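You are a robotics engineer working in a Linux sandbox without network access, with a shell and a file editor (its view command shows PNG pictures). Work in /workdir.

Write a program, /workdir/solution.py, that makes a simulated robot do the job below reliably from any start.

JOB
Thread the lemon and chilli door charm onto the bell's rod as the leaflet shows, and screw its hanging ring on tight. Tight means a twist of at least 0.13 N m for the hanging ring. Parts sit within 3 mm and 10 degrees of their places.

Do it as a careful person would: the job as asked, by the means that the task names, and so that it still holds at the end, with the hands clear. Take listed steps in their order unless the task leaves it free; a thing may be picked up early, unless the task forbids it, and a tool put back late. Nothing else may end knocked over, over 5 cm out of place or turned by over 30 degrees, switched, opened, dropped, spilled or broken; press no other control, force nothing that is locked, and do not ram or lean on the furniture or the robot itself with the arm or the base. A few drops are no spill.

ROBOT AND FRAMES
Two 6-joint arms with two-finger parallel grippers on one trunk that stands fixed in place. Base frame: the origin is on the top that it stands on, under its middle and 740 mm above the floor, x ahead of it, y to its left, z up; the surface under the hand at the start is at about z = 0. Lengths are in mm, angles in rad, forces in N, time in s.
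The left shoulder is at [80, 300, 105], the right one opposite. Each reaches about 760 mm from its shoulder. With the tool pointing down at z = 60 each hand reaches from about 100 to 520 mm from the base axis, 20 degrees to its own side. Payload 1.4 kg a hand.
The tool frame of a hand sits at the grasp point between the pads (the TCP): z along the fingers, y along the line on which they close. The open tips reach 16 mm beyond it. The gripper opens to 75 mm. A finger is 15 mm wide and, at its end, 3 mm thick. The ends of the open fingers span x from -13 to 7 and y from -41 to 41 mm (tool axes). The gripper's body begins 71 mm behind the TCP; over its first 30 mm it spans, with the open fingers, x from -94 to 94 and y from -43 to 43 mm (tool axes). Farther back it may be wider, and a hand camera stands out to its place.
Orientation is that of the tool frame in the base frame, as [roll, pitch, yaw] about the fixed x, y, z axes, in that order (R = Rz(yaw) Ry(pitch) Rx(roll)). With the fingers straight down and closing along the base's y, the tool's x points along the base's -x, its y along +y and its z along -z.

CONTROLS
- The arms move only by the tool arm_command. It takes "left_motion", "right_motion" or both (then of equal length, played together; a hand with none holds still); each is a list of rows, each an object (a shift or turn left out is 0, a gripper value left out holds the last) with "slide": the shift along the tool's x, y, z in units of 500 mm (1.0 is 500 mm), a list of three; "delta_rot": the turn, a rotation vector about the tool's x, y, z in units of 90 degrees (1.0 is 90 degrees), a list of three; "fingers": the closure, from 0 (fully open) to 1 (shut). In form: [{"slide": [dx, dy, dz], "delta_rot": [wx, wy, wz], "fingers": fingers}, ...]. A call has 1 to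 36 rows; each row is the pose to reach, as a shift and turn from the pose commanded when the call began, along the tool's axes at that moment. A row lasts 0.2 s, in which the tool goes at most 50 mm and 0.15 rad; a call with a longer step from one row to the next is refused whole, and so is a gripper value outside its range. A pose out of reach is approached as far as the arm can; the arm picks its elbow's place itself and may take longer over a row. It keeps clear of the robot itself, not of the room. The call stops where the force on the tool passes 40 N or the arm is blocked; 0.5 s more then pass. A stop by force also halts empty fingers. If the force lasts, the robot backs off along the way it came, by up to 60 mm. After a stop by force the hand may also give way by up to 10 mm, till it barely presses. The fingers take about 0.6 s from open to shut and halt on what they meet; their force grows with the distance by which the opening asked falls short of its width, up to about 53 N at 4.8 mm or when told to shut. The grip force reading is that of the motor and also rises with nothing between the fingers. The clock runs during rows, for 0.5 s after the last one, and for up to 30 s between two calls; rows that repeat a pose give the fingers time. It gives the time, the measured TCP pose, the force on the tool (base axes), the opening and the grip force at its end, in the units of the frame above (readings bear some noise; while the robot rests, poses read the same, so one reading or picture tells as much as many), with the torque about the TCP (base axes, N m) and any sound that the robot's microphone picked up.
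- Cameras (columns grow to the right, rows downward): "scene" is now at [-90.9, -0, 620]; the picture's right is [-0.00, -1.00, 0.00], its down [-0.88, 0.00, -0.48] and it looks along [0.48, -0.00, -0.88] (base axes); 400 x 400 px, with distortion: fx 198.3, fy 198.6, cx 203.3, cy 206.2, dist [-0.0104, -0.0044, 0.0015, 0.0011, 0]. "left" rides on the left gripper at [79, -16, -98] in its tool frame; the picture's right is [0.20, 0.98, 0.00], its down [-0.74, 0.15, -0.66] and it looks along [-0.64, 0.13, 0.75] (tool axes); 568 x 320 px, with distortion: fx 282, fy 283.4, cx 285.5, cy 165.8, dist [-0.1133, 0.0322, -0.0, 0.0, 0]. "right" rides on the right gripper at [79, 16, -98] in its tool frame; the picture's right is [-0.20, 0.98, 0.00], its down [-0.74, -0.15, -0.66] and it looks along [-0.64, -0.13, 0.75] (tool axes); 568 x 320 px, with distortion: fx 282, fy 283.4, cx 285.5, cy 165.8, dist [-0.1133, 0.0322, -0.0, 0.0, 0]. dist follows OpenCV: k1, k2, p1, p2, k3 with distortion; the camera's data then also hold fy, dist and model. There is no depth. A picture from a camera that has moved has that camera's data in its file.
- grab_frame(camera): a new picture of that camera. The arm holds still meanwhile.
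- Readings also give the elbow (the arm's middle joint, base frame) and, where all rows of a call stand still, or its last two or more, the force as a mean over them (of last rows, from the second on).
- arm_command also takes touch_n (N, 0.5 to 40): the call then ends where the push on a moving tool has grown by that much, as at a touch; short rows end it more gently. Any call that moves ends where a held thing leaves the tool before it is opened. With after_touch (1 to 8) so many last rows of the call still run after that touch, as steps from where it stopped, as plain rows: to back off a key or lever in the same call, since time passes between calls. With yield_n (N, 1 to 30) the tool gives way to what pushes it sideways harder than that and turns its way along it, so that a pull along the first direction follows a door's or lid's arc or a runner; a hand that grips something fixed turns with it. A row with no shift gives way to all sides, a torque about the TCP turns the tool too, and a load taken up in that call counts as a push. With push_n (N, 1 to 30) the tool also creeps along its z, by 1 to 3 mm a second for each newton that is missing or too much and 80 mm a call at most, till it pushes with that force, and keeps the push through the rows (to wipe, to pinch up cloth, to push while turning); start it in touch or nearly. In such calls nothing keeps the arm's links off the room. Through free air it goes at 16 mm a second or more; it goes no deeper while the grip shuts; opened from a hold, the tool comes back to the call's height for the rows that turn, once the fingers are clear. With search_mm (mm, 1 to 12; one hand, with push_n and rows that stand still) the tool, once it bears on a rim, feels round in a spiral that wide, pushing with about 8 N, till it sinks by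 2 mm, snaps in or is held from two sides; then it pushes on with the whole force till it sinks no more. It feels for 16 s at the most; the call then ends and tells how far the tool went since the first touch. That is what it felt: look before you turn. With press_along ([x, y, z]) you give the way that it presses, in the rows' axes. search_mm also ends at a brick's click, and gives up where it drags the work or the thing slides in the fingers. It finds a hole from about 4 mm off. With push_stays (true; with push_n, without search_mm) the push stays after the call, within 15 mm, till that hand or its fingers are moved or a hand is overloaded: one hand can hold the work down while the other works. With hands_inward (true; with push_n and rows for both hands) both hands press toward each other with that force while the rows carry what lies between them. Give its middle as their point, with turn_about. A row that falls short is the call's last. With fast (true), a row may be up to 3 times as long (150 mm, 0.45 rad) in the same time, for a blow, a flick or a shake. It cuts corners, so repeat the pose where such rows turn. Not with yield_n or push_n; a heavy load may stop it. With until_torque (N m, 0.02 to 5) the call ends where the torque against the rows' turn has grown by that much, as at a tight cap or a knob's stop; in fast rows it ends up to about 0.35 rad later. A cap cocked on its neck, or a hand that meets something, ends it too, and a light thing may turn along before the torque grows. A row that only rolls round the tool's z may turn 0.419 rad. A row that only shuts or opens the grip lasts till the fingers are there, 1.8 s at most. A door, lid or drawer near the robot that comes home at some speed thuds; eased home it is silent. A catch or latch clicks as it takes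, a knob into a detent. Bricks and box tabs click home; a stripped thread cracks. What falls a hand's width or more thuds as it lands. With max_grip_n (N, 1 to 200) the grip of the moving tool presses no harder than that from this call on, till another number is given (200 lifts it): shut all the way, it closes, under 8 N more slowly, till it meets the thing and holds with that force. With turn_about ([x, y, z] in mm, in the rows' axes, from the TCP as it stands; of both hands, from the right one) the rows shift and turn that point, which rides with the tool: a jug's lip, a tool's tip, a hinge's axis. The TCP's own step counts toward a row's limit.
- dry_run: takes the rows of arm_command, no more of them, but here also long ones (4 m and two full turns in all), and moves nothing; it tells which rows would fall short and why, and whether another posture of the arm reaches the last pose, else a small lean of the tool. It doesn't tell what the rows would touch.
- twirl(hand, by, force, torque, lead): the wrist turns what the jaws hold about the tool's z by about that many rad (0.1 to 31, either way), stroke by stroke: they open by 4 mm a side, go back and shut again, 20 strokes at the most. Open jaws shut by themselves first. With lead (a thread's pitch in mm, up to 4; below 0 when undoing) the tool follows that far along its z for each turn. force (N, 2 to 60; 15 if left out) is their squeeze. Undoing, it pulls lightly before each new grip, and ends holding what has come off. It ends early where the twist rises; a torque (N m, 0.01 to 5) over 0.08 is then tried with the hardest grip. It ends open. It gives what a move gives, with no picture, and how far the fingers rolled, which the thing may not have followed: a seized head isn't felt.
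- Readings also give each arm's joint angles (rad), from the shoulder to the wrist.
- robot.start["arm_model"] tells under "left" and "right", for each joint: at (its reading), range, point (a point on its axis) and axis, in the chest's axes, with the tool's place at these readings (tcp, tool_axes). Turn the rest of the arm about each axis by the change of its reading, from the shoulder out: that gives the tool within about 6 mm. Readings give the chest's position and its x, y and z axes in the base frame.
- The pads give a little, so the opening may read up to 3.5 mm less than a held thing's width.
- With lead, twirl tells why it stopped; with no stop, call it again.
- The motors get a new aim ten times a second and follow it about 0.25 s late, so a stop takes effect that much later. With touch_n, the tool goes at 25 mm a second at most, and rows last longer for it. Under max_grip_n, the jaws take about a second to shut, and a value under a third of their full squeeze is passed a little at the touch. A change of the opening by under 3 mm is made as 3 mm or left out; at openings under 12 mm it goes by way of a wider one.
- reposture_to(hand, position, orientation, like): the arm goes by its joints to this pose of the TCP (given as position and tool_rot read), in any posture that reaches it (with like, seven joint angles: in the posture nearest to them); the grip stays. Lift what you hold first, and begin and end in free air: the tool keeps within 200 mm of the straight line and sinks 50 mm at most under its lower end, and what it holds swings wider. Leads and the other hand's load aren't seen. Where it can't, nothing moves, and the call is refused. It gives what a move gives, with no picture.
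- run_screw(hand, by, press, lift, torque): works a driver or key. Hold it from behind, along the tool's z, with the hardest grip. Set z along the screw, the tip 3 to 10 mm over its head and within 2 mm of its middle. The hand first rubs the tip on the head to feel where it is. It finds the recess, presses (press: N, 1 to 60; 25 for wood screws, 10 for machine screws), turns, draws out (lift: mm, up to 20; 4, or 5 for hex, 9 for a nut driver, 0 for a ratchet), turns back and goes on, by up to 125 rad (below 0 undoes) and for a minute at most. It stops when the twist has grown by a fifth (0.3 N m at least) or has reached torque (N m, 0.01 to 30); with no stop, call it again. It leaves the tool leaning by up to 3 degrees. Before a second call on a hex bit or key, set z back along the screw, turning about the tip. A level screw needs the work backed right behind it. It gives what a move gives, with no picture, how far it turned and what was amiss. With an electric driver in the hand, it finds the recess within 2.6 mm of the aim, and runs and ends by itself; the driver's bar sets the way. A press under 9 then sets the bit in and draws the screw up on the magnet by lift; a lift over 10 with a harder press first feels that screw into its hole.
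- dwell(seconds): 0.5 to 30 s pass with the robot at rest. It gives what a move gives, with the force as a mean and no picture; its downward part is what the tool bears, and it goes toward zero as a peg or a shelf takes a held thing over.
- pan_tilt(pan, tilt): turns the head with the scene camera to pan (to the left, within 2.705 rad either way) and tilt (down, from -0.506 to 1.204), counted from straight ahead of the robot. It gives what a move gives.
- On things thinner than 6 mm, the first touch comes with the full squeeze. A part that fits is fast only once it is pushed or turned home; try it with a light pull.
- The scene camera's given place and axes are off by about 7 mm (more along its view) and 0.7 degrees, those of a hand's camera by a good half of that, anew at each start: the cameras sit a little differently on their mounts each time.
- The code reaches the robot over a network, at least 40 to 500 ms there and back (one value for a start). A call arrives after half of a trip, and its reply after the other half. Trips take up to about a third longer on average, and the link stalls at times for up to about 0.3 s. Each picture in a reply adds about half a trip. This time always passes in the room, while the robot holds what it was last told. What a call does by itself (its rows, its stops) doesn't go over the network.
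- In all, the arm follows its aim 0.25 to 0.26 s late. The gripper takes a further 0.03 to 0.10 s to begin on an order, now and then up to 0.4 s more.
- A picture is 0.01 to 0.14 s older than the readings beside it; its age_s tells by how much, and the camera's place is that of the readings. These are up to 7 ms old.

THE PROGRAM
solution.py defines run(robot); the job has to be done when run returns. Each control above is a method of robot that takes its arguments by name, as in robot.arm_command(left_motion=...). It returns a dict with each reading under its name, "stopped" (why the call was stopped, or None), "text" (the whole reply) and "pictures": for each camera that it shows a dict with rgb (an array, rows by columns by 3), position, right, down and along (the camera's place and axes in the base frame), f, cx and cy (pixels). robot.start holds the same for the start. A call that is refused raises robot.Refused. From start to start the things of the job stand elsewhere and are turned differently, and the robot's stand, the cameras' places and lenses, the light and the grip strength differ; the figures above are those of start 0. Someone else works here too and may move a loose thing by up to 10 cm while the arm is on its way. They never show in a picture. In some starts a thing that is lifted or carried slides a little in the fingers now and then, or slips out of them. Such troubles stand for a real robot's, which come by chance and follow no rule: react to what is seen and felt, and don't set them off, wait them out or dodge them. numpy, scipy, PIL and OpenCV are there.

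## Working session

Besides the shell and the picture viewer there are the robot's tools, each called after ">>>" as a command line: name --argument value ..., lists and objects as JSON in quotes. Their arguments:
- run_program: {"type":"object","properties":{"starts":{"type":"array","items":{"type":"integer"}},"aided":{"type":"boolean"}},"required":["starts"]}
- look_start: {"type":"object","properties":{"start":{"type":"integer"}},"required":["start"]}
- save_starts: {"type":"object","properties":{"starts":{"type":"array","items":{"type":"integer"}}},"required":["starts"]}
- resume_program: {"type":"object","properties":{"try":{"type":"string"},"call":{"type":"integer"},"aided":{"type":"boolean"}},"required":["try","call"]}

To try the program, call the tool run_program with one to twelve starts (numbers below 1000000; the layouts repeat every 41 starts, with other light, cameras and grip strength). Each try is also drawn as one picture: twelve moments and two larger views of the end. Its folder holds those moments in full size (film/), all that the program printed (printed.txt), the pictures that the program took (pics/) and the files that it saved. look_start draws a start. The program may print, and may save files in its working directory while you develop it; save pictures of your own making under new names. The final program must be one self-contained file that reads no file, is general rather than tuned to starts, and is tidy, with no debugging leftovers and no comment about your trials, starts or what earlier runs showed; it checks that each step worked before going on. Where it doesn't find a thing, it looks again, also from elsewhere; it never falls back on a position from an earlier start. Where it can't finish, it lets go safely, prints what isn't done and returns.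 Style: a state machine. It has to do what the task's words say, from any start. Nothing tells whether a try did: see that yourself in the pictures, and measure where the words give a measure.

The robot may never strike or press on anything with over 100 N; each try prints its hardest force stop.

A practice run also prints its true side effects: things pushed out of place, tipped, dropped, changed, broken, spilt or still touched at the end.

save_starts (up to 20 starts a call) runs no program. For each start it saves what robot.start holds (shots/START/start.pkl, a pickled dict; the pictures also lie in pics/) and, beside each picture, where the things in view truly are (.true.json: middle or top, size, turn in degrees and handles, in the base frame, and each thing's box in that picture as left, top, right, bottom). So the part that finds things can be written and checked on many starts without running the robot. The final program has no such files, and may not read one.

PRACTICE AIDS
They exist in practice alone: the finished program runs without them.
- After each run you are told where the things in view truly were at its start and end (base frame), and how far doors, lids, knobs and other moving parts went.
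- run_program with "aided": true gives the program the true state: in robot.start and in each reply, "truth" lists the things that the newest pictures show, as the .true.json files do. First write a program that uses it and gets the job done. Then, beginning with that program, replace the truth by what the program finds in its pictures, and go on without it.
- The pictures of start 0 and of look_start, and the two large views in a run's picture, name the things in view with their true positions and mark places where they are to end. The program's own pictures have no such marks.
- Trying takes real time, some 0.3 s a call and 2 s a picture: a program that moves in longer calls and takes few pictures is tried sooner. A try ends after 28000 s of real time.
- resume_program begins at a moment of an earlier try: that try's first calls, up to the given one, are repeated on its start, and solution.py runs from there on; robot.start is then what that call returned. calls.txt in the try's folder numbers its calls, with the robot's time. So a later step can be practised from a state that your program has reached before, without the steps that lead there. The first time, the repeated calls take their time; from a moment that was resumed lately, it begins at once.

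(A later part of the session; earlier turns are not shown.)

```bash
cd /workdir && cat src/40_vision.py src/70_survey.py
```

```text
# ------------------------------------------------------------------------------ pictures

def white_balance(picture):
    """Channel gains that make the table in a camera's picture grey."""
    rgb = picture["rgb"].reshape(-1, 3) / 140.0
    r, b, v = tints(rgb)
    plain = (np.abs(r) < 0.3) & (np.abs(b) < 0.3) & (v > np.median(v)) & (v < 1.7)
    return np.exp(-np.array([np.median(r[plain]), 0, np.median(b[plain])]))


class View:
    """A picture, with the pose of its camera and the spread of that pose's error."""

    SPREAD = np.repeat([0.9, 0.25 * DEG], 3)           # of a calibrated hand's camera

    def __init__(self, picture, camera, gains):
        self.pose, self.spread = camera, self.SPREAD
        self.focal = np.array([picture["f"], picture["fy"]])
        self.middle = np.array([picture["cx"], picture["cy"]])
        self.lens = np.array(picture["dist"], float)
        image = cv2.GaussianBlur(picture["rgb"].astype(np.float32), (0, 0), 0.6) * gains
        self.image = (image / np.percentile(image[..., 1], 75)).astype(np.float32)
        self.size = np.array(image.shape[1::-1])
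        self.hidden = np.zeros(image.shape[:2], np.uint8)

    def pin(self):
        """Take this camera's pose as exact: what is fitted is then placed relative to it."""
        self.spread = np.full(6, 1e-5)
        return self

    def flat(self, points):
        """Pinhole coordinates of points."""
        seen = (points - place(self.pose)) @ axes(self.pose)
        return seen[..., :2] / np.maximum(seen[..., 2:], 3)

    def pixels(self, points):
        k1, k2, p1, p2, k3 = self.lens
        xy = np.clip(self.flat(points), -4, 4)
        x, y = xy[..., 0], xy[..., 1]
        r = np.minimum(x * x + y * y, 2.2)
        bent = xy * (1 + r * (k1 + r * (k2 + r * k3)))[..., None]
        bent += np.stack([2 * p1 * x * y + p2 * (r + 2 * x * x),
                          p1 * (r + 2 * y * y) + 2 * p2 * x * y], -1)
        return bent * self.focal + self.middle

    def rays(self, pixels):
        matrix = np.c_[np.diag([*self.focal, 0])[:, :2], [*self.middle, 1]]
        xy = cv2.undistortPoints(np.reshape(pixels, (-1, 1, 2)).astype(float), matrix, self.lens)
        return unit(np.c_[xy[:, 0], np.ones(len(xy))]) @ axes(self.pose).T

    def on_level(self, pixels, z):
        """Where the pixels' rays meet the level z; far away if they point above the horizon."""
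        rays, eye = self.rays(pixels), place(self.pose)
        return eye + rays * ((eye[2] - z) / np.maximum(-rays[:, 2:], 1e-3))

    def scale(self, point):
        """Pixels per mm at a point."""
        return self.focal[0] / np.maximum(dot(point - place(self.pose), self.pose[:3, 2]), 3)

    def pick(self, image, pixels):
        at = np.clip(np.rint(pixels).astype(int), 0, self.size - 1)
        return image[at[..., 1], at[..., 0]]

    def shows(self, pixels, border=3):
        inside = np.all((pixels > border) & (pixels < self.size - 1 - border), axis=-1)
        return inside & (self.pick(self.hidden, pixels) == 0)

    def cover(self, pieces, margin=0):
        """A mask of convex pieces, given by their corners, grown by a margin in pixels."""
        mask = np.zeros_like(self.hidden)
        for corners in pieces:
            hull = cv2.convexHull(self.flat(corners).astype(np.float32), returnPoints=False)[:, 0]
            rim = np.linspace(corners[hull], corners[np.roll(hull, -1)], 4, endpoint=False)
            polygon = self.pixels(rim.transpose(1, 0, 2).reshape(-1, 3))
            cv2.fillPoly(mask, [np.rint(polygon * 8).astype(np.int32)], 1, shift=3)
        return grown(mask, margin)

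    def cover_balls(self, balls):
        mask = np.zeros_like(self.hidden)
        ahead = (balls[:, :3] - place(self.pose)) @ self.pose[:3, 2] > balls[:, 3] + 10
        balls = balls[ahead & (norm(self.flat(balls[:, :3])) < 1.5)]
        radii = balls[:, 3] * self.scale(balls[:, :3]) * np.hypot(1, norm(self.flat(balls[:, :3])))
        for pixel, radius in zip(self.pixels(balls[:, :3]), radii):
            cv2.circle(mask, tuple(int(v) for v in np.rint(pixel)), int(radius + 1.5), 1, -1)
        return mask

    def silhouette(self, shapes, T, margin=0):
        return self.cover([mapped(T, shape.corners[piece])
                           for shape in shapes for piece in shape.pieces], margin)

    def hide(self, shapes, T):
        self.hidden = self.hidden | self.silhouette(shapes, T, 2)

    def outline(self, shape, T):
        """Evenly spaced points on the visible outline of a shape, their pixels and normals."""
        corners = mapped(T, shape.corners)
        if shape.facing is not None:
            if unit(place(self.pose) - corners[0]) @ axes(T) @ shape.facing < 0.45:
                return corners[:0], None, None
        flat = self.flat(corners) * self.focal
        hulls = [piece[cv2.convexHull(flat[piece].astype(np.float32), returnPoints=False)[:, 0]]
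                 for piece in shape.pieces]
        a, b = np.concatenate(hulls), np.concatenate([np.roll(hull, -1) for hull in hulls])
        length = np.clip(norm(flat[b] - flat[a]), 1e-9, 900)
        way = unit(flat[b] - flat[a])
        outward, ends = np.c_[way[:, 1], -way[:, 0]], np.cumsum(length)
        marks = np.arange(0.7, ends[-1], 2.5)
        edge = np.searchsorted(ends, marks)
        share = ((ends[edge] - marks) / length[edge])[:, None]
        points = corners[a[edge]] * share + corners[b[edge]] * (1 - share)
        pixels = self.pixels(points)
        keep = self.shows(pixels)
        if len(hulls) > 1:
            probe = self.flat(points) * self.focal + 0.7 * outward[edge]
            beyond = probe @ outward.T - dot(flat[a], outward)
            firsts = np.cumsum([0] + [len(hull) for hull in hulls[:-1]])
            keep &= np.maximum.reduceat(beyond, firsts, axis=1).min(axis=1) > 0
        along = unit(self.pixels(points + 0.01 * unit(corners[b] - corners[a])[edge]) - pixels)
        return points[keep], pixels[keep], np.c_[along[:, 1], -along[:, 0]][keep]

    def edges(self, pixels, normals, colour, reach):
        """For each outline pixel, the way along its normal to where the colour ends, and how
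        clear that edge is (0 to 1)."""
        steps = np.arange(-reach - 2.5, reach + 2.6, 0.5)
        line = pixels[:, None] + normals[:, None] * steps[:, None]
        seen = cv2.remap(self.image, line.astype(np.float32), None, cv2.INTER_LINEAR,
                         borderMode=cv2.BORDER_REPLICATE)
        like, change = colour(seen), norm(seen[:, 6:-2] - seen[:, 2:-6])
        before, here, after = change[:, :-2], change[:, 1:-1], change[:, 2:]
        contrast = here / (norm(seen[:, 5:-5]) + 0.3)
        clear = ramp(contrast, 0.03, 0.16) * ((here >= before) & (here > after))
        clear *= np.maximum(like[:, :-10], like[:, 2:-8]) * self.shows(line[:, 5:-5], 1)
        clear *= 1 - 0.7 * like[:, 10:]
        best = np.argmax(clear * (1 + contrast) / (1 + (steps[5:-5] / reach) ** 2), axis=1)
        at = np.arange(len(pixels)), best
        bend = np.minimum(before[at] - 2 * here[at] + after[at], -1e-6)
        between = np.clip((before[at] - after[at]) / (2 * bend), -1, 1)
        return steps[5:-5][best] + 0.5 * between, clear[at]

    def pull(self, points, normals):
        """How far each point's pixel goes along its normal for a mm along x, y and z."""
        moves = self.pixels(points[:, None] + 0.01 * np.eye(3)) - self.pixels(points)[:, None]
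        return dot(moves, normals[:, None]) / 0.01


def grown(mask, margin):
    kernel = cv2.getStructuringElement(cv2.MORPH_ELLIPSE, (2 * abs(margin) + 1,) * 2)
    return cv2.dilate(mask, kernel) if margin >= 0 else cv2.erode(mask, kernel)


# ------------------------------------------------------------------------------ outline fit

class Body:
    """Shapes at a guessed pose, with that guess's spread (shifts, then turns) along given axes."""

    def __init__(self, shapes, guess, spread, along=np.eye(3)):
        self.shapes, self.guess, self.pose = shapes, guess, guess
        spread = np.repeat(spread, 3) if len(spread) == 2 else np.array(spread, float)
        frame = block_diag(along, along)
        self.prior = frame / spread ** 2 @ frame.T
        self.support = 0.0            # share of the visible outline that lies on edges
        self.closeness = 0.0          # the same, counting only the nearest misses
        self.matched = 0              # outline points that lie on edges, in each view
        self.information = None       # what the edges alone tell about the pose


def fit(bodies, views, reaches=(10, 7, 5, 3, 2, 2)):
    """Move the bodies, and the cameras within their spread, till outlines lie on edges.

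    Earlier bodies hide later ones.  Each has one more unknown: by how many pixels blur swells
    its outline.  The cameras' fitted poses are returned; the views keep theirs.
    """
    cameras, first = [view.pose for view in views], 7 * len(bodies)
    masks = [view.hidden for view in views]
    swell = np.zeros(len(bodies))
    prior = block_diag(*[block_diag(body.prior, 0.25 ** -2) for body in bodies],
                       *[np.diag(view.spread ** -2.0) for view in views])
    for reach in reaches:
        away = np.concatenate(
            [np.r_[step_between(b.guess, b.pose), s] for b, s in zip(bodies, swell)]
            + [step_between(camera, view.pose) for camera, view in zip(cameras, views)])
        blocks = []
        for i, body in enumerate(bodies):
            body.matched, close, total = np.zeros(len(views)), 0, 1
            for (k, view), shape in itertools.product(enumerate(views), body.shapes):
                points, pixels, normals = view.outline(shape, body.pose)
                if len(points) == 0:
                    continue
                miss, clear = view.edges(pixels, normals, shape.colour, reach)
                miss, pull = miss - swell[i], view.pull(points, normals)
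                rows = np.zeros((len(points), len(prior)))
                rows[:, 7 * i:7 * i + 7] = np.c_[
                    pull, np.cross(points - place(body.pose), pull), np.ones(len(points))]
                rows[:, first + 6 * k:first + 6 * k + 6] = -np.c_[
                    pull, np.cross(points - place(view.pose), pull)]
                blocks.append((rows, miss, clear))
                body.matched[k] += np.sum(ramp(clear, 0.1, 0.4) * ramp(np.abs(miss), 1.6, 0.8))
                close += np.sum(ramp(clear, 0.1, 0.4) / (1 + (miss / 0.5) ** 2))
                total += len(points)
            body.support, body.closeness = body.matched.sum() / total, close / total
            if body is not bodies[-1]:
                for view in views:
                    view.hide(body.shapes, body.pose)
        for view, mask in zip(views, masks):
            view.hidden = mask
        if not blocks:
            break
        rows, miss, clear = (np.concatenate(column) for column in zip(*blocks))
        step = np.zeros(len(prior))
        for width in (0.7 * reach, 0.45 * reach, 0.3 * reach):
            weight = clear / (1 + ((miss - rows @ step) / width) ** 2) ** 2 / max(1, width) ** 2
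            normal = (rows.T * weight) @ rows
            step = np.linalg.solve(normal + prior, rows.T @ (weight * miss) - prior @ away)
        swell += step[6:first:7]
        for i, body in enumerate(bodies):
            own = slice(7 * i, 7 * i + 6)
            body.pose, body.information = nudged(body.pose, step[own]), normal[own, own]
        for view, own in zip(views, step[first:].reshape(-1, 6)):
            view.pose = nudged(view.pose, own)
    fitted = [view.pose for view in views]
    for view, camera in zip(views, cameras):
        view.pose = camera
    return fitted
# ------------------------------------------------------------------------------ the big things

def locate(probes, guesses, spread, rng):
    """The pose near the guesses at which the probes score best, and that score.

    A probe is a view, an image made from it, points on the thing and a weight for each.
    """
    def scores(poses):
        return sum(view.pick(image, view.pixels(mapped(poses, points))) @ weights
                   for view, image, points, weights in probes)

    score = np.concatenate([scores(part)
                            for part in np.array_split(guesses, len(guesses) // 1000 + 1)])
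    for size in (1, 0.6, 0.35, 0.2):
        best = guesses[np.argsort(-score)[:12]]
        steps = rng.normal(0, size, (40, len(best), 6)) * spread
        guesses = np.concatenate([best, nudged(best, steps).reshape(-1, 4, 4)])
        score = scores(guesses)
    return guesses[np.argmax(score)], score.max()


def frame_points(half, z, count=9):
    """Points round a level rectangle."""
    corners = np.array([[1, 1], [-1, 1], [-1, -1], [1, -1]]) * half
    flat = np.linspace(corners, np.roll(corners, -1, axis=0), count, endpoint=False)
    return np.c_[flat.reshape(-1, 2), np.full(4 * count, z)]


def probe(view, image, points, weight, blur=1.0):
    smooth = cv2.GaussianBlur(image.astype(np.float32), (0, 0), blur)
    return view, smooth, points, np.full(len(points), weight / len(points))


def slab_probes(view, half, top, blur=1.0):
    like = wood(view.image)
    return [probe(view, like, frame_points(half - 5, top), 1, blur),
            probe(view, like, frame_points(half + 6, top), -0.5, blur),
            probe(view, like, frame_points(half + 6, 0), -0.5, blur)]


def block_probes(view, blur=1.0):
    bell = np.vstack([hoop(32 * Z, Z, 12, 6), [[0, 0, 50]]])
    return slab_probes(view, BLOCK_HALF, BLOCK_TOP, blur) + [
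        probe(view, brass(view.image), bell, 0.4)]


def tray_probes(view):
    _, blue, level = tints(view.image)
    dip = cv2.morphologyEx(level, cv2.MORPH_BLACKHAT, np.ones((5, 5)))
    step = cv2.morphologyEx(level, cv2.MORPH_GRADIENT, np.ones((3, 3)))
    rim = ramp(dip, 0.02, 0.2) + ramp(step, 0.05, 0.35)
    bluish = ramp(blue, -0.02, 0.08)
    inside, outside = frame_points(TRAY_HALF - 12, TRAY_FLOOR), frame_points(TRAY_HALF + 12, 0)
    return [probe(view, rim, frame_points(TRAY_HALF, 6, 12), 1, 0.7),
            probe(view, rim, outside, -0.5), probe(view, bluish, outside, -0.5),
            probe(view, bluish, inside, 0.5), probe(view, wood(view.image), inside, -2)]


def leaflet_probes(view, scale=0.3):
    """The scale is the picture's, in pixels per mm at the card."""
    ink = np.array([[".+#".index(cell) for cell in row] for row in LEAFLET_PRINT], float)
    down, across = grid(*[(np.arange(n) + 0.5) / n for n in ink.shape])
    card = np.c_[across - 0.5, 0 * down, 1 - down] * [LEAFLET_SIZE[0], 0, LEAFLET_SIZE[1]]
    darkest = np.where(view.hidden, 0, view.image.min(axis=2))
    paper = cv2.morphologyEx(darkest, cv2.MORPH_CLOSE, np.ones((2 * int(28 * scale) + 1,) * 2))
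    seen = np.where(view.hidden, 0, 1 - darkest / (paper + 0.02))
    seen = cv2.GaussianBlur(seen, (0, 0), 4.3 * scale)
    seen[[0, -1]] = seen[:, [0, -1]] = 0
    return [(view, seen, mapped(LEAFLET_CARD, card), (ink - ink.mean()).ravel() / ink.sum())]


def standing(xs, ys, yaws, frame=np.eye(4)):
    """Poses on the table for all combinations of places and turns in a frame."""
    x, y, yaw = grid(xs, ys, yaws)
    return frame @ pose(rot(Z, yaw), np.c_[x, y, 0 * x])


def find_furniture(view, room, rng):
    """Find block, leaflet, board and tray in the scene camera's picture."""
    def find(probes, guesses, least):
        T, score = locate(probes, guesses, np.array([8, 8, 0, 0, 0, 4 * DEG]), rng)
        return T if score > least else None

    def span(half, step):
        return np.arange(-half, half + 1, step)

    ahead = pose(rot(Z, -90 * DEG), [290, 0, 0])
    guesses = standing(span(350, 14), span(200, 14), span(40, 10) * DEG, ahead)
    block = find(block_probes(view), guesses, 0.7)
    if block is None:
        raise Setback("the threading block is not in sight")
    options = [block @ pose(rot(Z, quarter * np.pi / 2)) for quarter in (-1, 0, 1)]
    guesses = [standing(span(220, 20), 300 + span(90, 15), span(12, 6) * DEG, T) for T in options]
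    leaflet = find(leaflet_probes(view), np.concatenate(guesses), 0.06)
    if leaflet is None:
        raise Setback("the leaflet is not in sight")
    room.leaflet = leaflet
    room.block = room.rod = max(options, key=lambda T: T[:3, 1] @ leaflet[:3, 1])
    around = standing(span(340, 14), span(140, 14), span(24, 8) * DEG, room.block)
    around = around[norm(place(around) - place(room.block)) > 135]
    room.board = find(slab_probes(view, BOARD_HALF, BOARD_TOP), around, 0.35)
    room.tray = find(tray_probes(view), around, 0.4)


def refine_furniture(views, room, rng):
    """Fit board, tray and leaflet in pictures of the calibrated hand cameras."""
    def refined(shapes, T):
        if T is None:
            return None
        body = Body(shapes, T, (12, 12, 0.01, 1e-4, 1e-4, 4 * DEG))
        fit([body], views, (14, 10, 7, 5, 3, 2))
        return body.pose if body.support > 0.25 else T

    room.board, room.tray = refined(BOARD, room.board), refined(TRAY, room.tray)
    middle = mapped(room.leaflet @ LEAFLET_CARD, 80 * Z)
    probes = [probe for view in views if view.shows(view.pixels(middle))
              for probe in leaflet_probes(view, view.scale(middle))]
    if probes:
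        near = np.arange(-36, 37, 6)
        room.leaflet, _ = locate(probes, standing(near, near, near[::2] / 8 * DEG, room.leaflet),
                                 np.array([4, 4, 0, 0, 0, DEG]), rng)


# ------------------------------------------------------------------------------ calibration

# A fitted pose in the camera's frame; of the block from the posture q, or (q None) of the fingers.
Sighting = namedtuple("Sighting", "arm q view seen weight")


def sighting(arm, q, view, body, noise):
    covariance = np.linalg.inv(body.information + body.prior) + np.diag(np.repeat(noise, 3) ** 2)
    return Sighting(arm, q, view, inverse(view.pose) @ body.pose,
                    np.linalg.cholesky(np.linalg.inv(covariance)).T)


def sight_fingers(rig, arm):
    """Fit the open fingers in their own camera's picture; None if they don't stand out."""
    view = rig.look(arm).pin()
    view.pose = arm.lens
    view.hidden[:] = 0
    view.hidden[235:] = 1
    shapes = [Shape(black, finger_pieces(arm.width))]
    bodies = [Body(shapes, pose(p=shift), (5, 0.6 * DEG))
              for shift in np.vstack([0 * Z, 4 * np.eye(3), -4 * np.eye(3)])]
    for body in bodies:
        fit([body], [view], (16, 12, 8, 5, 3, 2, 2))
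    body = max(bodies, key=lambda body: body.support)
    return sighting(arm, None, view, body, (0.4, 0.3 * DEG)) if body.support > 0.7 else None


def sight_block(rig, arm):
    """Fit block and rod in a hand camera's picture; None if they are not where expected."""
    view, block = rig.look(arm).pin(), rig.room.block
    size = rig.rng.uniform(0, 1, (1500, 1))
    errors = about(place(view.pose), rot(rig.rng.normal(0, 5 * DEG, (1500, 3)) * size))
    guesses = shifted(errors @ block, rig.rng.normal(0, 8, (1500, 3)) * size)
    guess, _ = locate(block_probes(view, 2.5), guesses, np.repeat([5, 1.5 * DEG], 3), rig.rng)
    body = Body(BLOCK, guess, (15, 5 * DEG))
    fit([body], [view], (12, 9, 6, 4, 3))
    body.shapes = BLOCK + rod_shapes(75)
    fit([body], [view], (12, 8, 5, 3, 2, 2))
    if body.support < 0.6:
        return None
    return sighting(arm, arm.q, view, body, (0.5, 0.12 * DEG))


def calibrate(room, sightings):
    """Set the arms' calibrations and the block's pose so that they explain the sightings."""
    first = room.block

    def misfits(x):
        block = nudged(first, np.array([x[0], x[1], 0, 0, 0, x[2] / 100]))
        room.block = room.rod = block
        out = []
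        for arm, values in zip(room.arms, x[3:].reshape(2, -1)):
            arm.set_calibration(values * arm.SPREAD)
            own = [s for s in sightings if s.arm is arm and s.q is not None]
            if own:
                seen = arm.tool(np.array([s.q for s in own])) @ arm.lens @ [s.seen for s in own]
                out += list(turned(np.array([s.weight for s in own]), step_between(block, seen)))
            out += [s.weight @ step_between(np.eye(4), arm.lens @ s.seen)
                    for s in sightings if s.arm is arm and s.q is None]
        return np.array(out)

    def residuals(x):
        errors = misfits(x)
        soft = (1 + (norm(errors) / 5) ** 2) ** -0.25
        return np.r_[(errors * soft[:, None]).ravel(), x[:3] / 20, x[3:]]

    guess = np.concatenate([np.zeros(3)] + [arm.calibration / arm.SPREAD for arm in room.arms])
    return norm(misfits(least_squares(residuals, guess, method="lm", ftol=1e-4).x))


def block_viewpoint(rig, arm, earlier):
    """A posture that shows block and rod whole and differs most from the earlier postures."""
    block = rig.room.block
    q = rig.viewpoints(arm, mapped(block, 70 * Z), (250, 360), (-15, 45), (-2, 16), 22, 3000)
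    points = mapped(block, np.vstack([BLOCK[0].corners[:8], ROD_TOP * Z]))
    seen = mapped(inverse(arm.tool(q) @ arm.lens), points)
    across, down = np.abs(seen[..., 0] / seen[..., 2]), seen[..., 1] / seen[..., 2]
    whole = np.all((across < 0.85) & (np.abs(down) < 0.52), axis=1)
    whole &= np.all(down[:, :8] < 0, axis=1)
    q = q[whole]
    if not earlier:
        return rig.first_free(arm, q, -norm(q - np.median(q, axis=0)))
    return rig.first_free(arm, q, norm(q[:, None] - np.array(earlier)).min(axis=1))
```

```bash
cd /workdir && cat src/75_parts.py
```

```text
# ------------------------------------------------------------------------------ the small parts

def clutter(view, room):
    """A mask of what looks like a part and is none: leaflet, bell, threaded parts and robot."""
    width, height = LEAFLET_SIZE + 8
    card = mapped(room.leaflet @ LEAFLET_CARD, box([-width / 2, 0, 0], [width / 2, 1, height]))
    bell = [mapped(room.block, lathe((31, 20), (31, 30), (20, 58), (8, BELL_TOP + 3))),
            mapped(room.rod, lathe((5, BELL_TOP), (5, ROD_TOP + 3)))]
    feet = [mapped(arm.foot, slab(FOOT_HALF + 4, 22)) for arm in room.arms]
    balls = [balls_along([-15, 0, 0], [-15, 0, 400], 58, 12)]
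    balls += [part.balls() + [0, 0, 0, 3] for part in room.threaded]
    for arm in room.arms:
        limbs = arm_balls(arm, arm.q[None])[0]
        own = norm(place(arm.tool() @ arm.lens) - place(view.pose)) < 1
        balls += [limbs[:8] if own else limbs + [0, 0, 0, 6],
                  balls_along(arm.point[0] * [1, 1, 0.3], arm.point[1], 60, 3)]
    return view.cover([card] + bell + feet, 1) | view.cover_balls(np.vstack(balls))


def well_seen(view, room, points):
    """Whether points on the table lie near enough and are seen steeply enough."""
    sight = place(view.pose) - points
    return room.on_table(points) & (norm(sight) < 400) & (unit(sight)[..., 2] > 0.5)


def patch_depth(view, kind, free):
    """How many pixels each pixel lies inside (or outside) the patches of a kind's colour."""
    mask = grown(grown(((kind.shapes[0].colour(view.image) > 0.4) & free).astype(np.uint8), 1), -1)
    contours, tree = cv2.findContours(mask, cv2.RETR_CCOMP, cv2.CHAIN_APPROX_SIMPLE)
    for contour, links in zip(contours, tree[0] if contours else []):
        if links[3] >= 0 and (kind is not RING or cv2.contourArea(contour) < 25):
            cv2.fillPoly(mask, [contour], 1)
    inside, outside = (cv2.distanceTransform(m, cv2.DIST_L2, 5) for m in (mask, 1 - mask))
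    return np.where(mask, inside - 0.5, 0.5 - np.minimum(outside, 99))


def core_match(view, depth, kind, poses):
    """How well the patches fit round a kind's core in each pose: 1 at best."""
    middles = mapped(poses, kind.core[:, :3])
    inside = view.pick(depth, view.pixels(middles)) / view.scale(middles)
    return 1 - np.mean(np.minimum(np.abs(inside - kind.core[:, 3]) / (kind.core[:, 3] + 2), 2), -1)


def dark_spot(view, kind, middle):
    """The direction from a round part's middle to the darkest spot on it."""
    ways = unit(np.random.default_rng(0).normal(size=(3000, 3)))
    ways = ways[ways @ unit(place(view.pose) - middle) > 0.55]
    level, scale = np.log(view.image[..., 1] + 0.05), view.scale(middle)
    level = cv2.GaussianBlur(level, (0, 0), 1.5 * scale)
    dip = cv2.morphologyEx(level, cv2.MORPH_BLACKHAT, np.ones((2 * int(4.5 * scale) + 1,) * 2))
    return ways[np.argmax(view.pick(dip, view.pixels(middle + 0.92 * kind.half * ways)))]


def guesses_at(view, depth, kind, point, floor, rng):
    """A few likely poses of a part whose fattest place is seen near a point."""
    rests = rot(Z, np.arange(24) * 15 * DEG)[:, None] @ axes(kind.rests)
    heights = floor + place(kind.rests)[:, 2]
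    sight = point - place(view.pose)
    poses = pose(rests, point + sight * ((heights - point[2]) / sight[2])[:, None])
    if kind.round:
        spotted = pose(swing(Z, dark_spot(view, kind, point)), point)
        return [poses[0, 0], spotted, *poses[:12:3, 2], *poses[::6, 1]]
    guesses = []
    for options in poses.transpose(1, 0, 2, 3):
        for size in (1, 1, 0.5, 0.3):
            best = options[np.argsort(-core_match(view, depth, kind, options))[:8]]
            steps = rng.normal(0, size, (50, 8, 6)) * [5, 5, 0, 3 * DEG, 3 * DEG, 8 * DEG]
            options = np.concatenate([best, nudged(best, steps).reshape(-1, 4, 4)])
        guesses.append(options[np.argmax(core_match(view, depth, kind, options))])
    return [T for T in guesses if core_match(view, depth, kind, T) > 0.45]


def best_fit(kind, guesses, views, shift=(4, 4, 2.5)):
    """The part that fits best from any of the guesses; its score is its outline's support."""
    turn = np.array([9, 4, 15] if kind in CHILLIES else [15, 15, 15]) * DEG
    bodies = [Body(kind.shapes + kind.mouths, T, (*shift, *turn), rot(Z, heading(T[:3, 0])))
              for T in guesses]
    for body in bodies:
        fit([body], views, (6, 5, 3, 2, 2))
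    body = max(bodies, key=lambda body: body.support + body.closeness
               + 0.12 * (kind in CHILLIES and body.pose[2, 2] > 0.95))
    return Part(kind, body.pose, body.support)


def spot_parts(view, room, rng):
    """All loose parts that a picture shows nearly whole."""
    free, parts = view.hidden == 0, []
    for kind in KINDS:
        depth, fat = patch_depth(view, kind, free), kind.core[0, 3]
        rows, columns = np.nonzero((depth > 1.5) & (depth >= cv2.dilate(depth, np.ones((9, 9)))))
        for k in np.argsort(-depth[rows, columns]):
            pixel = np.array([columns[k], rows[k]])
            floor = room.floor(view.on_level(pixel, fat + 5)[0])
            point = view.on_level(pixel, floor + fat)[0]
            thickness = depth[rows[k], columns[k]] / view.scale(point)
            if not (view.pick(free, pixel) and 0.6 < thickness / fat < 1.45
                    and well_seen(view, room, point)):
                continue
            guesses = guesses_at(view, depth, kind, point, floor, rng)
            if not guesses:
                continue
            part = best_fit(kind, guesses, [view])
            if part.score > 0.55 and view.shows(view.pixels(part.balls()[:, :3])).mean() > 0.8:
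                parts.append(part)
                free &= view.silhouette(kind.shapes, part.pose, 2) == 0
    return parts


def colour_shows(view, part):
    """Whether a picture has a part's colour where the part is taken to lie."""
    reach = part.kind.core[0, 3] / 2 if part.kind.round else 1.5
    points = mapped(part.pose, part.kind.core[:, :3])[:, None] + hoop(0 * Z, Z, reach, 6)
    return part.kind.shapes[0].colour(view.pick(view.image, view.pixels(points))).mean() > 0.3


def find_on_rod(views, room, kind, heights, yaws):
    """The part that fits best on the rod at about one of the heights and yaws."""
    height, yaw = grid(heights, yaws)
    poses = room.on_rod(height, yaw)
    overlap, bodies = np.zeros(len(poses)), []
    for view in views:
        like = np.where(view.hidden, 0, np.sign(kind.shapes[0].colour(view.image) - 0.4))
        overlap += [like[view.cover_balls(balls) > 0].sum()
                    for balls in moved_balls(poses, kind.balls * [1, 1, 1, 0.75])]
    while len(bodies) < 4 and overlap.max() > -np.inf:
        k = np.argmax(overlap)
        alike = (np.abs(height - height[k]) < 5) & (np.abs(wrap(yaw - yaw[k])) < 14 * DEG)
        overlap[alike] = -np.inf
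        bodies.append(Body(kind.shapes, poses[k], (1.5, 1.5, 3, DEG, DEG, 10 * DEG)))
        fit(bodies[-1:], views, (round(6 * views[0].scale(place(poses[k]))), 6, 4, 3, 2))
    body = max(bodies, key=lambda body: body.support + body.closeness)
    return Part(kind, body.pose, body.support)


def levelled(part):
    """A part's pose, set straight as far as it lies nearly as it would on a flat top."""
    T = part.pose
    if part.kind in CHILLIES and not part.roll():
        T = T @ pose(rot(X, -np.arctan2(T[2, 1], T[2, 2])))
    ups = (part.kind.rests[:1] @ look_alikes(part.kind, 1))[:, 2, :3]
    up = ups[np.argmax(ups @ T[2, :3])]
    if angle_between(up, T[2, :3]) > (9 if part.kind.round else 4) * DEG:
        return T
    return T @ pose(swing(up, T[2, :3]))


def novelty(sight, earlier):
    """A merit for lines of sight that differ from the earlier ones."""
    return 2 * angle_between(sight[:, None], np.reshape(earlier, (-1, 3))).min(axis=1, initial=0.8)


class Scout:
    """Keeps track of the loose parts with the hands' cameras."""

    def __init__(self, rig):
        self.rig, self.room = rig, rig.room

    def view_of(self, target, distances, tilts, merit, first=None):
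        """A picture of a point; merit rates the lines of sight.  None if no hand can take one.

        Unless an arm to try first is given, that is the one on the point's side.
        """
        first = first or self.room.arms[int(target[1] < 20)]
        for arm in (first, self.room.other(first)):
            self.rig.park(self.room.other(arm))
            q = self.rig.viewpoints(arm, target, distances, tilts, (12, 20), 15, 1000)
            sight = unit(target - place(arm.tool(q) @ arm.lens))
            q = self.rig.first_free(arm, q, merit(sight) - 0.15 * norm(q - arm.q))
            if q is not None:
                self.rig.travel(arm, q)
                return self.rig.look(arm)
        return None

    def peer(self, target, distances, tilts, merit=lambda sight: -2 * sight[:, 2]):
        """Look at a point on the table; returns the picture and the loose parts in it."""
        view = self.view_of(target, distances, tilts, merit)
        return view, self.take_stock(view) if view else []

    def rod_views(self, arm, height, distances, along):
        """Up to three pictures of a spot on the rod, from different sides across a direction."""
        target, sights = mapped(self.room.rod, height * Z), []

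        def merit(sight):
            return novelty(sight, sights) - 4 * np.abs(sight[:, 2] + 0.5) - np.abs(sight @ along)

        for _ in range(3):
            view = self.view_of(target, distances, (10, 50), merit, arm)
            if view is not None:
                sights.append(unit(target - place(view.pose)))
                yield view

    def inspect_rod(self, step, arm):
        """Measure a step's part on the rod; None if it shows from no side."""
        heights = np.arange(step.seat, ROD_TOP + 4, 4)
        yaws = [0.0] if step.kind.round else np.arange(45) * 8 * DEG
        along = 0 * X if step.yaw is None else self.room.on_rod(0, step.yaw)[:3, 0]
        for view in self.rod_views(arm, step.seat, (175, 230), along):
            part = find_on_rod([view], self.room, step.kind, heights, yaws)
            if part.score > 0.45:
                return part
        return None

    def inspect_chillies(self, arm):
        """Measure how the threaded chillies are turned; the upper ones hide the lower ones."""
        room = self.room
        stack = [(step, part) for step, part in zip(STEPS, room.threaded) if part.kind in CHILLIES]
        middle = np.mean([step.seat for step, _ in stack]) - 8
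        views = list(self.rod_views(arm, middle, (205, 250), 0 * X))
        if not views:
            raise Setback("there is no place from which to see the chillies")
        for step, part in reversed(stack):
            seen = find_on_rod(views, room, part.kind, [step.seat], np.arange(45) * 8 * DEG)
            if seen.score < 0.35:
                raise Setback(f"a {part.kind.name} does not show on the rod")
            part.pose = room.on_rod(step.seat, room.yaw_of(seen.pose))
            for view in views:
                view.hide(part.kind.shapes, seen.pose)
        return stack

    def take_stock(self, view):
        """Bring the list of loose parts up to date with a picture; returns the parts seen."""
        room = self.room
        view.hidden = view.hidden | clutter(view, room)
        found = spot_parts(view, room, self.rig.rng)

        def in_view(points):
            return well_seen(view, room, points) & view.shows(view.pixels(points), 1)

        def outdated(part):
            if any(new.kind is part.kind and norm(place(new.pose) - place(part.pose)) < 16
                   for new in found):
                return True
            return in_view(part.balls()[:, :3]).all() and not colour_shows(view, part)

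        room.loose = [part for part in room.loose if not outdated(part)] + found
        room.seen |= in_view(TABLE_SPOTS[:, None] + hoop(8 * Z, Z, 35, 6)).all(axis=1)
        return found

    def search(self, kind, near):
        """Look over the table, outward from a point, till a part of that kind is known."""
        room = self.room
        left = room.gap(np.c_[TABLE_SPOTS + 40 * Z, 0 * TABLE_SPOTS[:, 0]][:, None]) > 5
        left &= room.on_table(TABLE_SPOTS, 35)
        for _ in range(24):
            known = [part for part in room.loose if part.kind is kind]
            if known:
                return known
            if not (left & ~room.seen).any():
                break
            spot = np.argmin(np.where(left & ~room.seen, norm(TABLE_SPOTS - near), np.inf))
            left[spot] = False
            self.peer(TABLE_SPOTS[spot], (270, 340), (-10, 25))
        room.seen[:] = False
        raise Setback(f"no {kind.name} is in sight")

    def inspect(self, part):
        """Measure a part in close pictures from different sides; returns it as measured."""
        kind, views, guesses, sights = part.kind, [], [], []

        def merit(sight):
            value = novelty(sight, sights) - sight[:, 2]
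            if kind.round:
                value += 2 * ramp(np.abs(sight @ part.pose[:3, 2]), 0.4, 0.7)
            return value

        for _ in range(4):
            middle = part.balls()[:, :3].mean(axis=0)
            view, found = self.peer(middle, (190, 240), (-10, 32), merit)
            if view is None:
                break
            sights.append(unit(middle - place(view.pose)))
            same = [new for new in found
                    if new.kind is kind and norm(place(new.pose) - place(part.pose)) < 25]
            if not same and part not in self.room.loose:
                break
            part = same[0] if same else part
            views.append(view)
            guesses.append(part.pose)
            if len(views) >= 2:
                rolled = part.pose @ pose(rot(X, -part.roll()) @ axes(kind.rests))
                joint = best_fit(kind, guesses + list(rolled) * (kind in CHILLIES), views[-3:])
                if joint.score > 0.7:
                    part.pose, part.score = levelled(joint), joint.score
                    part.sunk = np.clip(self.room.depth_of(part), -2, 3.5)
                    part.pose = shifted(part.pose, part.sunk * Z)
                    return part
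        self.room.forget(part)
        raise Setback(f"the {kind.name} could not be measured")
```

```bash
cd /workdir && cat src/80_plan.py
```

```text
# ------------------------------------------------------------------------------ planning grasps

# Ways to hold a part: the tool's pose in the part's frame, the part's width there, and a cost.
Grips = namedtuple("Grips", "tool width cost")
# A free way to a part: the tool's poses from above down to it, the opening, and how cramped it is.
Reach = namedtuple("Reach", "arm frame way width opening cost", defaults=[0.0])
# A free way down the rod: the part's pose over its top, and how far it can be lowered from there.
Descent = namedtuple("Descent", "merit top depth")

PAD = np.array([0.5, 0, 10.0])        # the spot of the fingertips that meets a small part
HOVER = 62.0                          # how high over a part the hand starts down to it
TIP_GAP = 8.0                         # how high over the rod's tip a part is lined up
MOST_FALL = 58.0                      # how far a part may slide down the rod by itself
LEEWAY = 0.035                        # how far plans keep from the joints' limits
MAKESHIFT = 3.0                       # a grip of this cost serves only to move a part on the table
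LET_GO = 12.0                         # how much wider than a threaded part the fingers open


def grips_for(kind):
    def across(point, spin, tilts, width, cost=0.0, lean=0.0):
        tilt = np.arange(*tilts, 5 if cost < MAKESHIFT else 10) * DEG
        R = rot(Z, spin * DEG) @ rot(X, lean * DEG) @ tool_axes(0, tilt)
        pad = np.array([-2.0, 0, 4]) if kind is LEMON else PAD
        rows.extend((T, width, cost) for T in pose(R, point - turned(R, pad)))

    rows = []
    if kind is RING:
        for lean in (0, -20, 20, -40, 40):
            across(EYE_MIDDLE, 90, (35, 150), 29.8, abs(lean) / 25, lean)
        for off in (-24, -12, 12, 24):
            across(EYE_MIDDLE, 90 + off, (35, 115), 5.6 + 24.2 * np.cos(off * DEG), abs(off) / 12)
        for off, lean in itertools.product(range(-72, 73, 12), range(-24, 25, 12)):
            across(-1 * Z, 90 + off, (40, 171), 14.9, MAKESHIFT + abs(lean) / 12, lean)
        for side, off in itertools.product((-90, 90), (0, -15, 15)):
            across(EYE_MIDDLE - 6.5 * rot(Y, off * DEG)[:, 2], 90, (10, 171), 42.4,
                   MAKESHIFT + 0.5 + abs(off) / 15, side + off)
    elif kind is LEMON:
        across(0 * Z, 90, (-80, 101), 45.0)
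        for lean, width in [(20, 46.0), (45, 48.5), (70, 50.0), (90, 50.0)]:
            across(0 * Z, 90, (30, 151), width, MAKESHIFT + np.sin(2 * lean * DEG), lean)
    elif kind is BEAD:
        across(0 * Z, 90, (-80, 101), 23.0)
        across(0 * Z, 90, (90, 91), 16.0, MAKESHIFT, 90)
    else:
        for spin in (0, 180):
            across(0.35 * Y, spin, (-25, 50), 16.6)
            for lean in range(12, 360, 12):
                across(0.35 * Y, spin, (-20, 45), 17.0, MAKESHIFT, lean)
            for (*middle, radius), lean in itertools.product(POD[[2, 3, 5, 6]], (-12, 0, 12)):
                across(np.array(middle), spin, (-20, 45), 2 * radius, MAKESHIFT + 0.5, lean)
    return Grips(*map(np.array, zip(*rows)))


def ease(arm, q, least=LEEWAY):
    """A merit from 0 down for keeping off the joints' limits; hopeless where too near."""
    leeway = arm.leeway(q)
    stretch = ramp(norm(place(arm.reading(q)) - arm.point[1]), 420, 650)
    return np.where(leeway > least, -2 * ramp(leeway, 0.25, LEEWAY) ** 2 - stretch, -np.inf)


def uprightness(tools):
    """A merit from 0 down for how the tool is turned at the table; hopeless where too flat."""
    merit = -3 * np.abs(tools[..., 2, 1]) - 2 * ramp(tools[..., 2, 2], -0.9, -0.7)
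    steep = (tools[..., 2, 2] < -0.6) & (np.abs(tools[..., 2, 1]) < 0.6) & (tools[..., 2, 0] < 0.7)
    return np.where(steep, merit, -np.inf)


def best_first(merit, most):
    """The indices of the most promising entries of an array, the best first."""
    order = np.argsort(-merit, axis=None)[:most]
    return [np.unravel_index(k, merit.shape) for k in order if np.isfinite(merit.flat[k])]


def plan_nudge(room, part, turn):
    """An arm, and the way on which its shut fingers push a threaded chilli round by one end."""
    def spun(angles):
        return about(place(room.rod), rot(Z, np.sign(turn) * angles))

    end, aside, tilt, roll = grid(range(3), *(np.arange(*span) * DEG for span in
                                              [(-75, 76, 15), (50, 111, 10), (-90, 91, 45)]))
    points = mapped(part.pose, np.array([POD[8], POD[7], STEM[1]])[end, :3])
    R = tool_axes(heading(place(room.rod) - points) + aside, tilt) @ rot(Z, roll)
    tools = pose(R, points - turned(R, 12 * Z))
    angles = np.r_[np.linspace(-12 * DEG, abs(turn), 6), abs(turn) - 10 * DEG]
    best = -np.inf, None, None
    for arm in room.arms:
        merit = ease(arm, arm.solve(spun(angles - 8 * DEG)[:, None] @ tools)).min(axis=0)
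        for (k,) in best_first(merit, 200):
            behind = spun(np.arange(-45, 1) * DEG) @ tools[k]
            touch = np.argmax(ball_gap(moved_balls(behind, hand_balls(arm.side, 0)),
                                       part.balls()) < 0)
            arc = spun(angles) @ behind[touch]
            way = np.array([arc[0] @ pose(p=-45 * Z), *arc, arc[-1] @ pose(p=-45 * Z)])
            q = arm.solve(way)
            spare = room.spare(arm, q, 0, [part]).min()
            value = min(spare, 5) + ease(arm, q).min()
            if touch > 0 and spare > 0 and value > best[0]:
                best = value, arm, way
    if best[1] is None:
        raise Setback(f"the {part.kind.name} can't be reached on the rod")
    return best[1:]


class Planner:
    """Finds ways to bring one step's part onto the rod.  The idle arm is taken to be parked."""

    def __init__(self, room, step):
        self.room, self.step, self.kind = room, step, step.kind
        self.grips = grips_for(step.kind)
        self.slack = 0.0              # how far the margins are narrowed, for want of room
        self.onward = {arm: np.array([self.descent(arm, tool, width).merit if cost < MAKESHIFT
                                      else -np.inf for tool, width, cost in zip(*self.grips)])
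                       for arm in room.arms}

    def gap(self, arm, tools, width, part=None, carried=None):
        """The room to spare round the arm; carried is the part's pose in the tool frame."""
        carried = None if carried is None else moved_balls(carried, self.kind.balls)
        return self.room.spare(arm, arm.solve(tools), width, [part], carried, self.slack)

    def tip_in_sight(self, arm, tools):
        """A merit from 0 down for how well the hand's camera sees the rod's tip past the parts."""
        gap = sight_gap(place(tools @ arm.lens), mapped(self.room.rod, (ROD_TOP - 4) * Z),
                        np.vstack([part.balls() for part in self.room.threaded]))
        return np.where(gap > 0.5, -2 * ramp(gap, 4, 0.5), -np.inf)

    def descent(self, arm, grip, width, leeway=LEEWAY):
        """The best way down the rod with a grip."""
        step = self.step
        spins = np.arange(24) * 15 * DEG if step.yaw is None else np.array([step.yaw])
        top = ROD_TOP + TIP_GAP + self.kind.half
        full = top - step.seat
        depths = np.linspace(0, full, int(full / 12) + 2)
        tops = self.room.on_rod(top, spins)
        tools = shifted((tops @ grip)[:, None], -depths[:, None] * Z)
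        q = arm.solve(tools)
        along = np.minimum.accumulate(ease(arm, q, leeway), axis=1) - 1.2 * np.abs(q[:, :1, 5])
        if self.kind is RING:
            along += self.tip_in_sight(arm, tools[:, :1])
        needed = np.argmax(full - depths <= (0 if self.kind is RING else MOST_FALL))
        best = Descent(-np.inf, None, 0.0)
        for (k,) in best_first(along[:, needed], 3):
            free = np.isfinite(along[k]) & (self.gap(arm, tools[k], width + LET_GO) > 0)
            last = np.argmin(np.r_[free, False]) - 1
            merit = along[k, last] - (full - depths[last]) / 30
            if last >= needed and merit > best.merit:
                best = Descent(merit, tops[k], depths[last])
        return best

    def regrip(self, part):
        """A way to take a part that is stuck on the rod and bring it to its seat; else None."""
        yaws = self.room.yaw_of(part.pose) + np.arange(24 if self.kind.round else 1) * 15 * DEG
        heights = [ROD_TOP + TIP_GAP + self.kind.half, part.pose[2, 3], self.step.seat]
        frames = np.array([self.room.on_rod(heights, yaw) for yaw in yaws])
        tools = frames[:, None] @ self.grips.tool[:, None]
        merit = np.array([ease(arm, arm.solve(tools)).min(axis=-1) - self.grips.cost
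                          for arm in self.room.arms])
        for a, f, g in best_first(merit, 60):
            arm, way, width = self.room.arms[a], tools[f, g], self.grips.width[g]
            if self.gap(arm, straight_line(way[0], way[2], 12, 1), width + LET_GO, part).min() > 0:
                return Reach(arm, frames[f, 1], way, width, width + LET_GO)
        return None

    def way_down(self, arm, part, frame, tool, width):
        """A free way to the part as it would lie at frame; None if there is none."""
        own = moved_balls(frame, self.kind.balls)
        goals = shifted(tool, np.arange(5)[:, None] * unit(Z - tool[2, 1] * tool[:3, 1]))
        free = self.gap(arm, goals, width + 5, part) > 0
        if free.any():
            free &= self.gap(arm, goals, width, part) > 0
            fingers = moved_balls(goals, hand_balls(arm.side, width + 3))
            free &= ball_gap(fingers, own) > -0.3 - 1.5 * self.slack
        if not free.any():
            return None
        options = [(lift / 4 + (16 - spare) / 8, lift, spare) for spare in (16, 10, 6) for lift
                   in np.flatnonzero(free & (self.gap(arm, goals, width + spare + 3, part) > 0))]
        cost, lift, spare = min(options + [(4.0, np.argmax(free), 5)])
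        goal, opening = goals[lift], min(width + spare, FULL_OPENING)
        near, carried = shifted(goal, 16 * Z), inverse(goal) @ frame
        snug = min(0, self.room.gap(own[None] + [0, 0, 8, 0], skip=[part])[0] - 3)
        outward = unit((place(goal) - arm.point[0]) * [1, 1, 0])
        for turn, way in itertools.product(np.array([0, 15, 30]) * DEG, range(3)):
            R = axes(goal) @ rot(Y, turn)
            way_up = [-R[:, 2] / max(-R[2, 2], 0.7), Z, Z + 0.6 * outward][way]
            above = pose(R, place(near) + (HOVER - 16) * way_up)
            path = np.concatenate([straight_line(goal, near, 8.1, 1),
                                   straight_line(near, above, 15, 0.15)])
            if (arm.leeway(arm.solve(path)).min() > 0.03
                    and self.gap(arm, path, opening + 3 * (spare > 5), part).min() > 0
                    and self.gap(arm, path[1:], width, part, carried).min() > snug):
                return Reach(arm, frame, [above, near, goal], width, opening, cost)
        return None

    def low_merit(self, arm, tools):
        """A merit for tool poses at the table, as far as the arm alone decides."""
        merit = uprightness(tools)
        steep = np.isfinite(merit)
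        merit[steep] += ease(arm, arm.solve(tools[steep]))
        return merit

    def picks(self, part, bonus, most, slack=0.0):
        """Free ways to a part with their merits, the best first."""
        T = part.pose
        if self.kind.round:
            T = pose(rot(Z, heading(T[:3, 2]) + np.pi / 2) @ rot(X, angle_between(Z, T[:3, 2])),
                     place(T))
        frames = T @ look_alikes(self.kind, 24)
        tools = frames[:, None] @ self.grips.tool
        merit = np.array([self.low_merit(arm, tools) + bonus[arm] - self.grips.cost
                          for arm in self.room.arms])
        found, self.slack = [], slack
        for a, f, g in best_first(merit, 1500):
            arm, width = self.room.arms[a], self.grips.width[g]
            reach = self.way_down(arm, part, frames[f], tools[f, g], width)
            if reach:
                found.append((merit[a, f, g] - reach.cost, reach))
                if len(found) == most:
                    break
        self.slack = 0.0
        return sorted(found, key=lambda pick: -pick[0])

    def pick_for_rod(self, part):
        """The best way to take a part so that it can go straight onto the rod, with its merit."""
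        return (self.picks(part, self.onward, 8) + [(-np.inf, None)])[0]

    def next_rests(self, part):
        """How the part may lie next.  A rolled chilli is rolled back as far as one grip allows."""
        if part.roll():
            roll = wrap(part.roll() + 30 * DEG) - 30 * DEG
            rolls = np.sign(roll) * np.maximum(abs(roll) - np.array([65, 55, 45]) * DEG, 0)
            return pose(rot(X, rolls), 9 * Z)
        return self.kind.rests[[0, 2] if self.kind.round else [0]]

    def rest_places(self, part):
        """Poses on the open table from which a part may go on to the rod: frames and merits."""
        spots = self.room.open_spots(part, 62 if self.kind in CHILLIES else 48)
        turns = pose(rot(Z, np.arange(24) * 15 * DEG))[:, None] @ self.next_rests(part)
        poses = shifted(turns.reshape(-1, 4, 4)[None], spots[:, None]).reshape(-1, 4, 4)
        frames = poses[:, None] @ look_alikes(self.kind, 2)
        if part.roll():
            return frames, -3 * angle_between(poses[:, 2, :3], Z), lambda k: True
        ways = [(arm, g, onward[g]) for arm, onward in self.onward.items()
                for g in np.flatnonzero(np.isfinite(onward) & (self.grips.cost == 0))]
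        merit = np.array([self.low_merit(arm, frames @ self.grips.tool[g]) + onward
                          for arm, g, onward in ways]).reshape(len(ways), *frames.shape[:2])
        checked = {}

        def leads_on(k):
            if k not in checked:
                checked[k] = any(self.way_down(ways[w][0], part, frames[k, f],
                                               frames[k, f] @ self.grips.tool[ways[w][1]],
                                               self.grips.width[ways[w][1]])
                                 for w, f in best_first(merit[:, k], 1))
            return checked[k]

        return frames, merit.max(axis=(0, 2), initial=-np.inf), leads_on

    def set_down(self, arm, part, grip, width, places):
        """The best way to lay the held part down in one of the places, with its merit."""
        frames, onward, leads_on = places
        merit, hopeful = np.full(frames.shape[:2], -np.inf), np.isfinite(onward)
        way = norm(place(frames[hopeful]) - place(part.pose))
        merit[hopeful] = (self.low_merit(arm, frames[hopeful] @ grip) + onward[hopeful, None]
                          - way / 800)
        for k in best_first(merit, 40):
            reach = leads_on(k[0]) and self.way_down(arm, part, frames[k], frames[k] @ grip, width)
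            if reach:
                return merit[k] - reach.cost, reach
        return -np.inf, None

    def pick_for_table(self, part, slack):
        """The best way to take a part so that it can be laid down better, with its merit."""
        places, best = self.rest_places(part), (-np.inf, None)
        rests = (self.next_rests(part)[:, None] @ look_alikes(self.kind, 2)).reshape(-1, 1, 4, 4)
        at_rest = uprightness(rests @ self.grips.tool).max(axis=0, initial=-8)
        for merit, reach in self.picks(part, dict.fromkeys(self.room.arms, at_rest), 40, slack):
            grip = inverse(reach.frame) @ reach.way[-1]
            merit += max(self.set_down(reach.arm, part, grip, reach.width, places)[0], -25)
            if merit > best[0]:
                best = merit, reach
        return best
```

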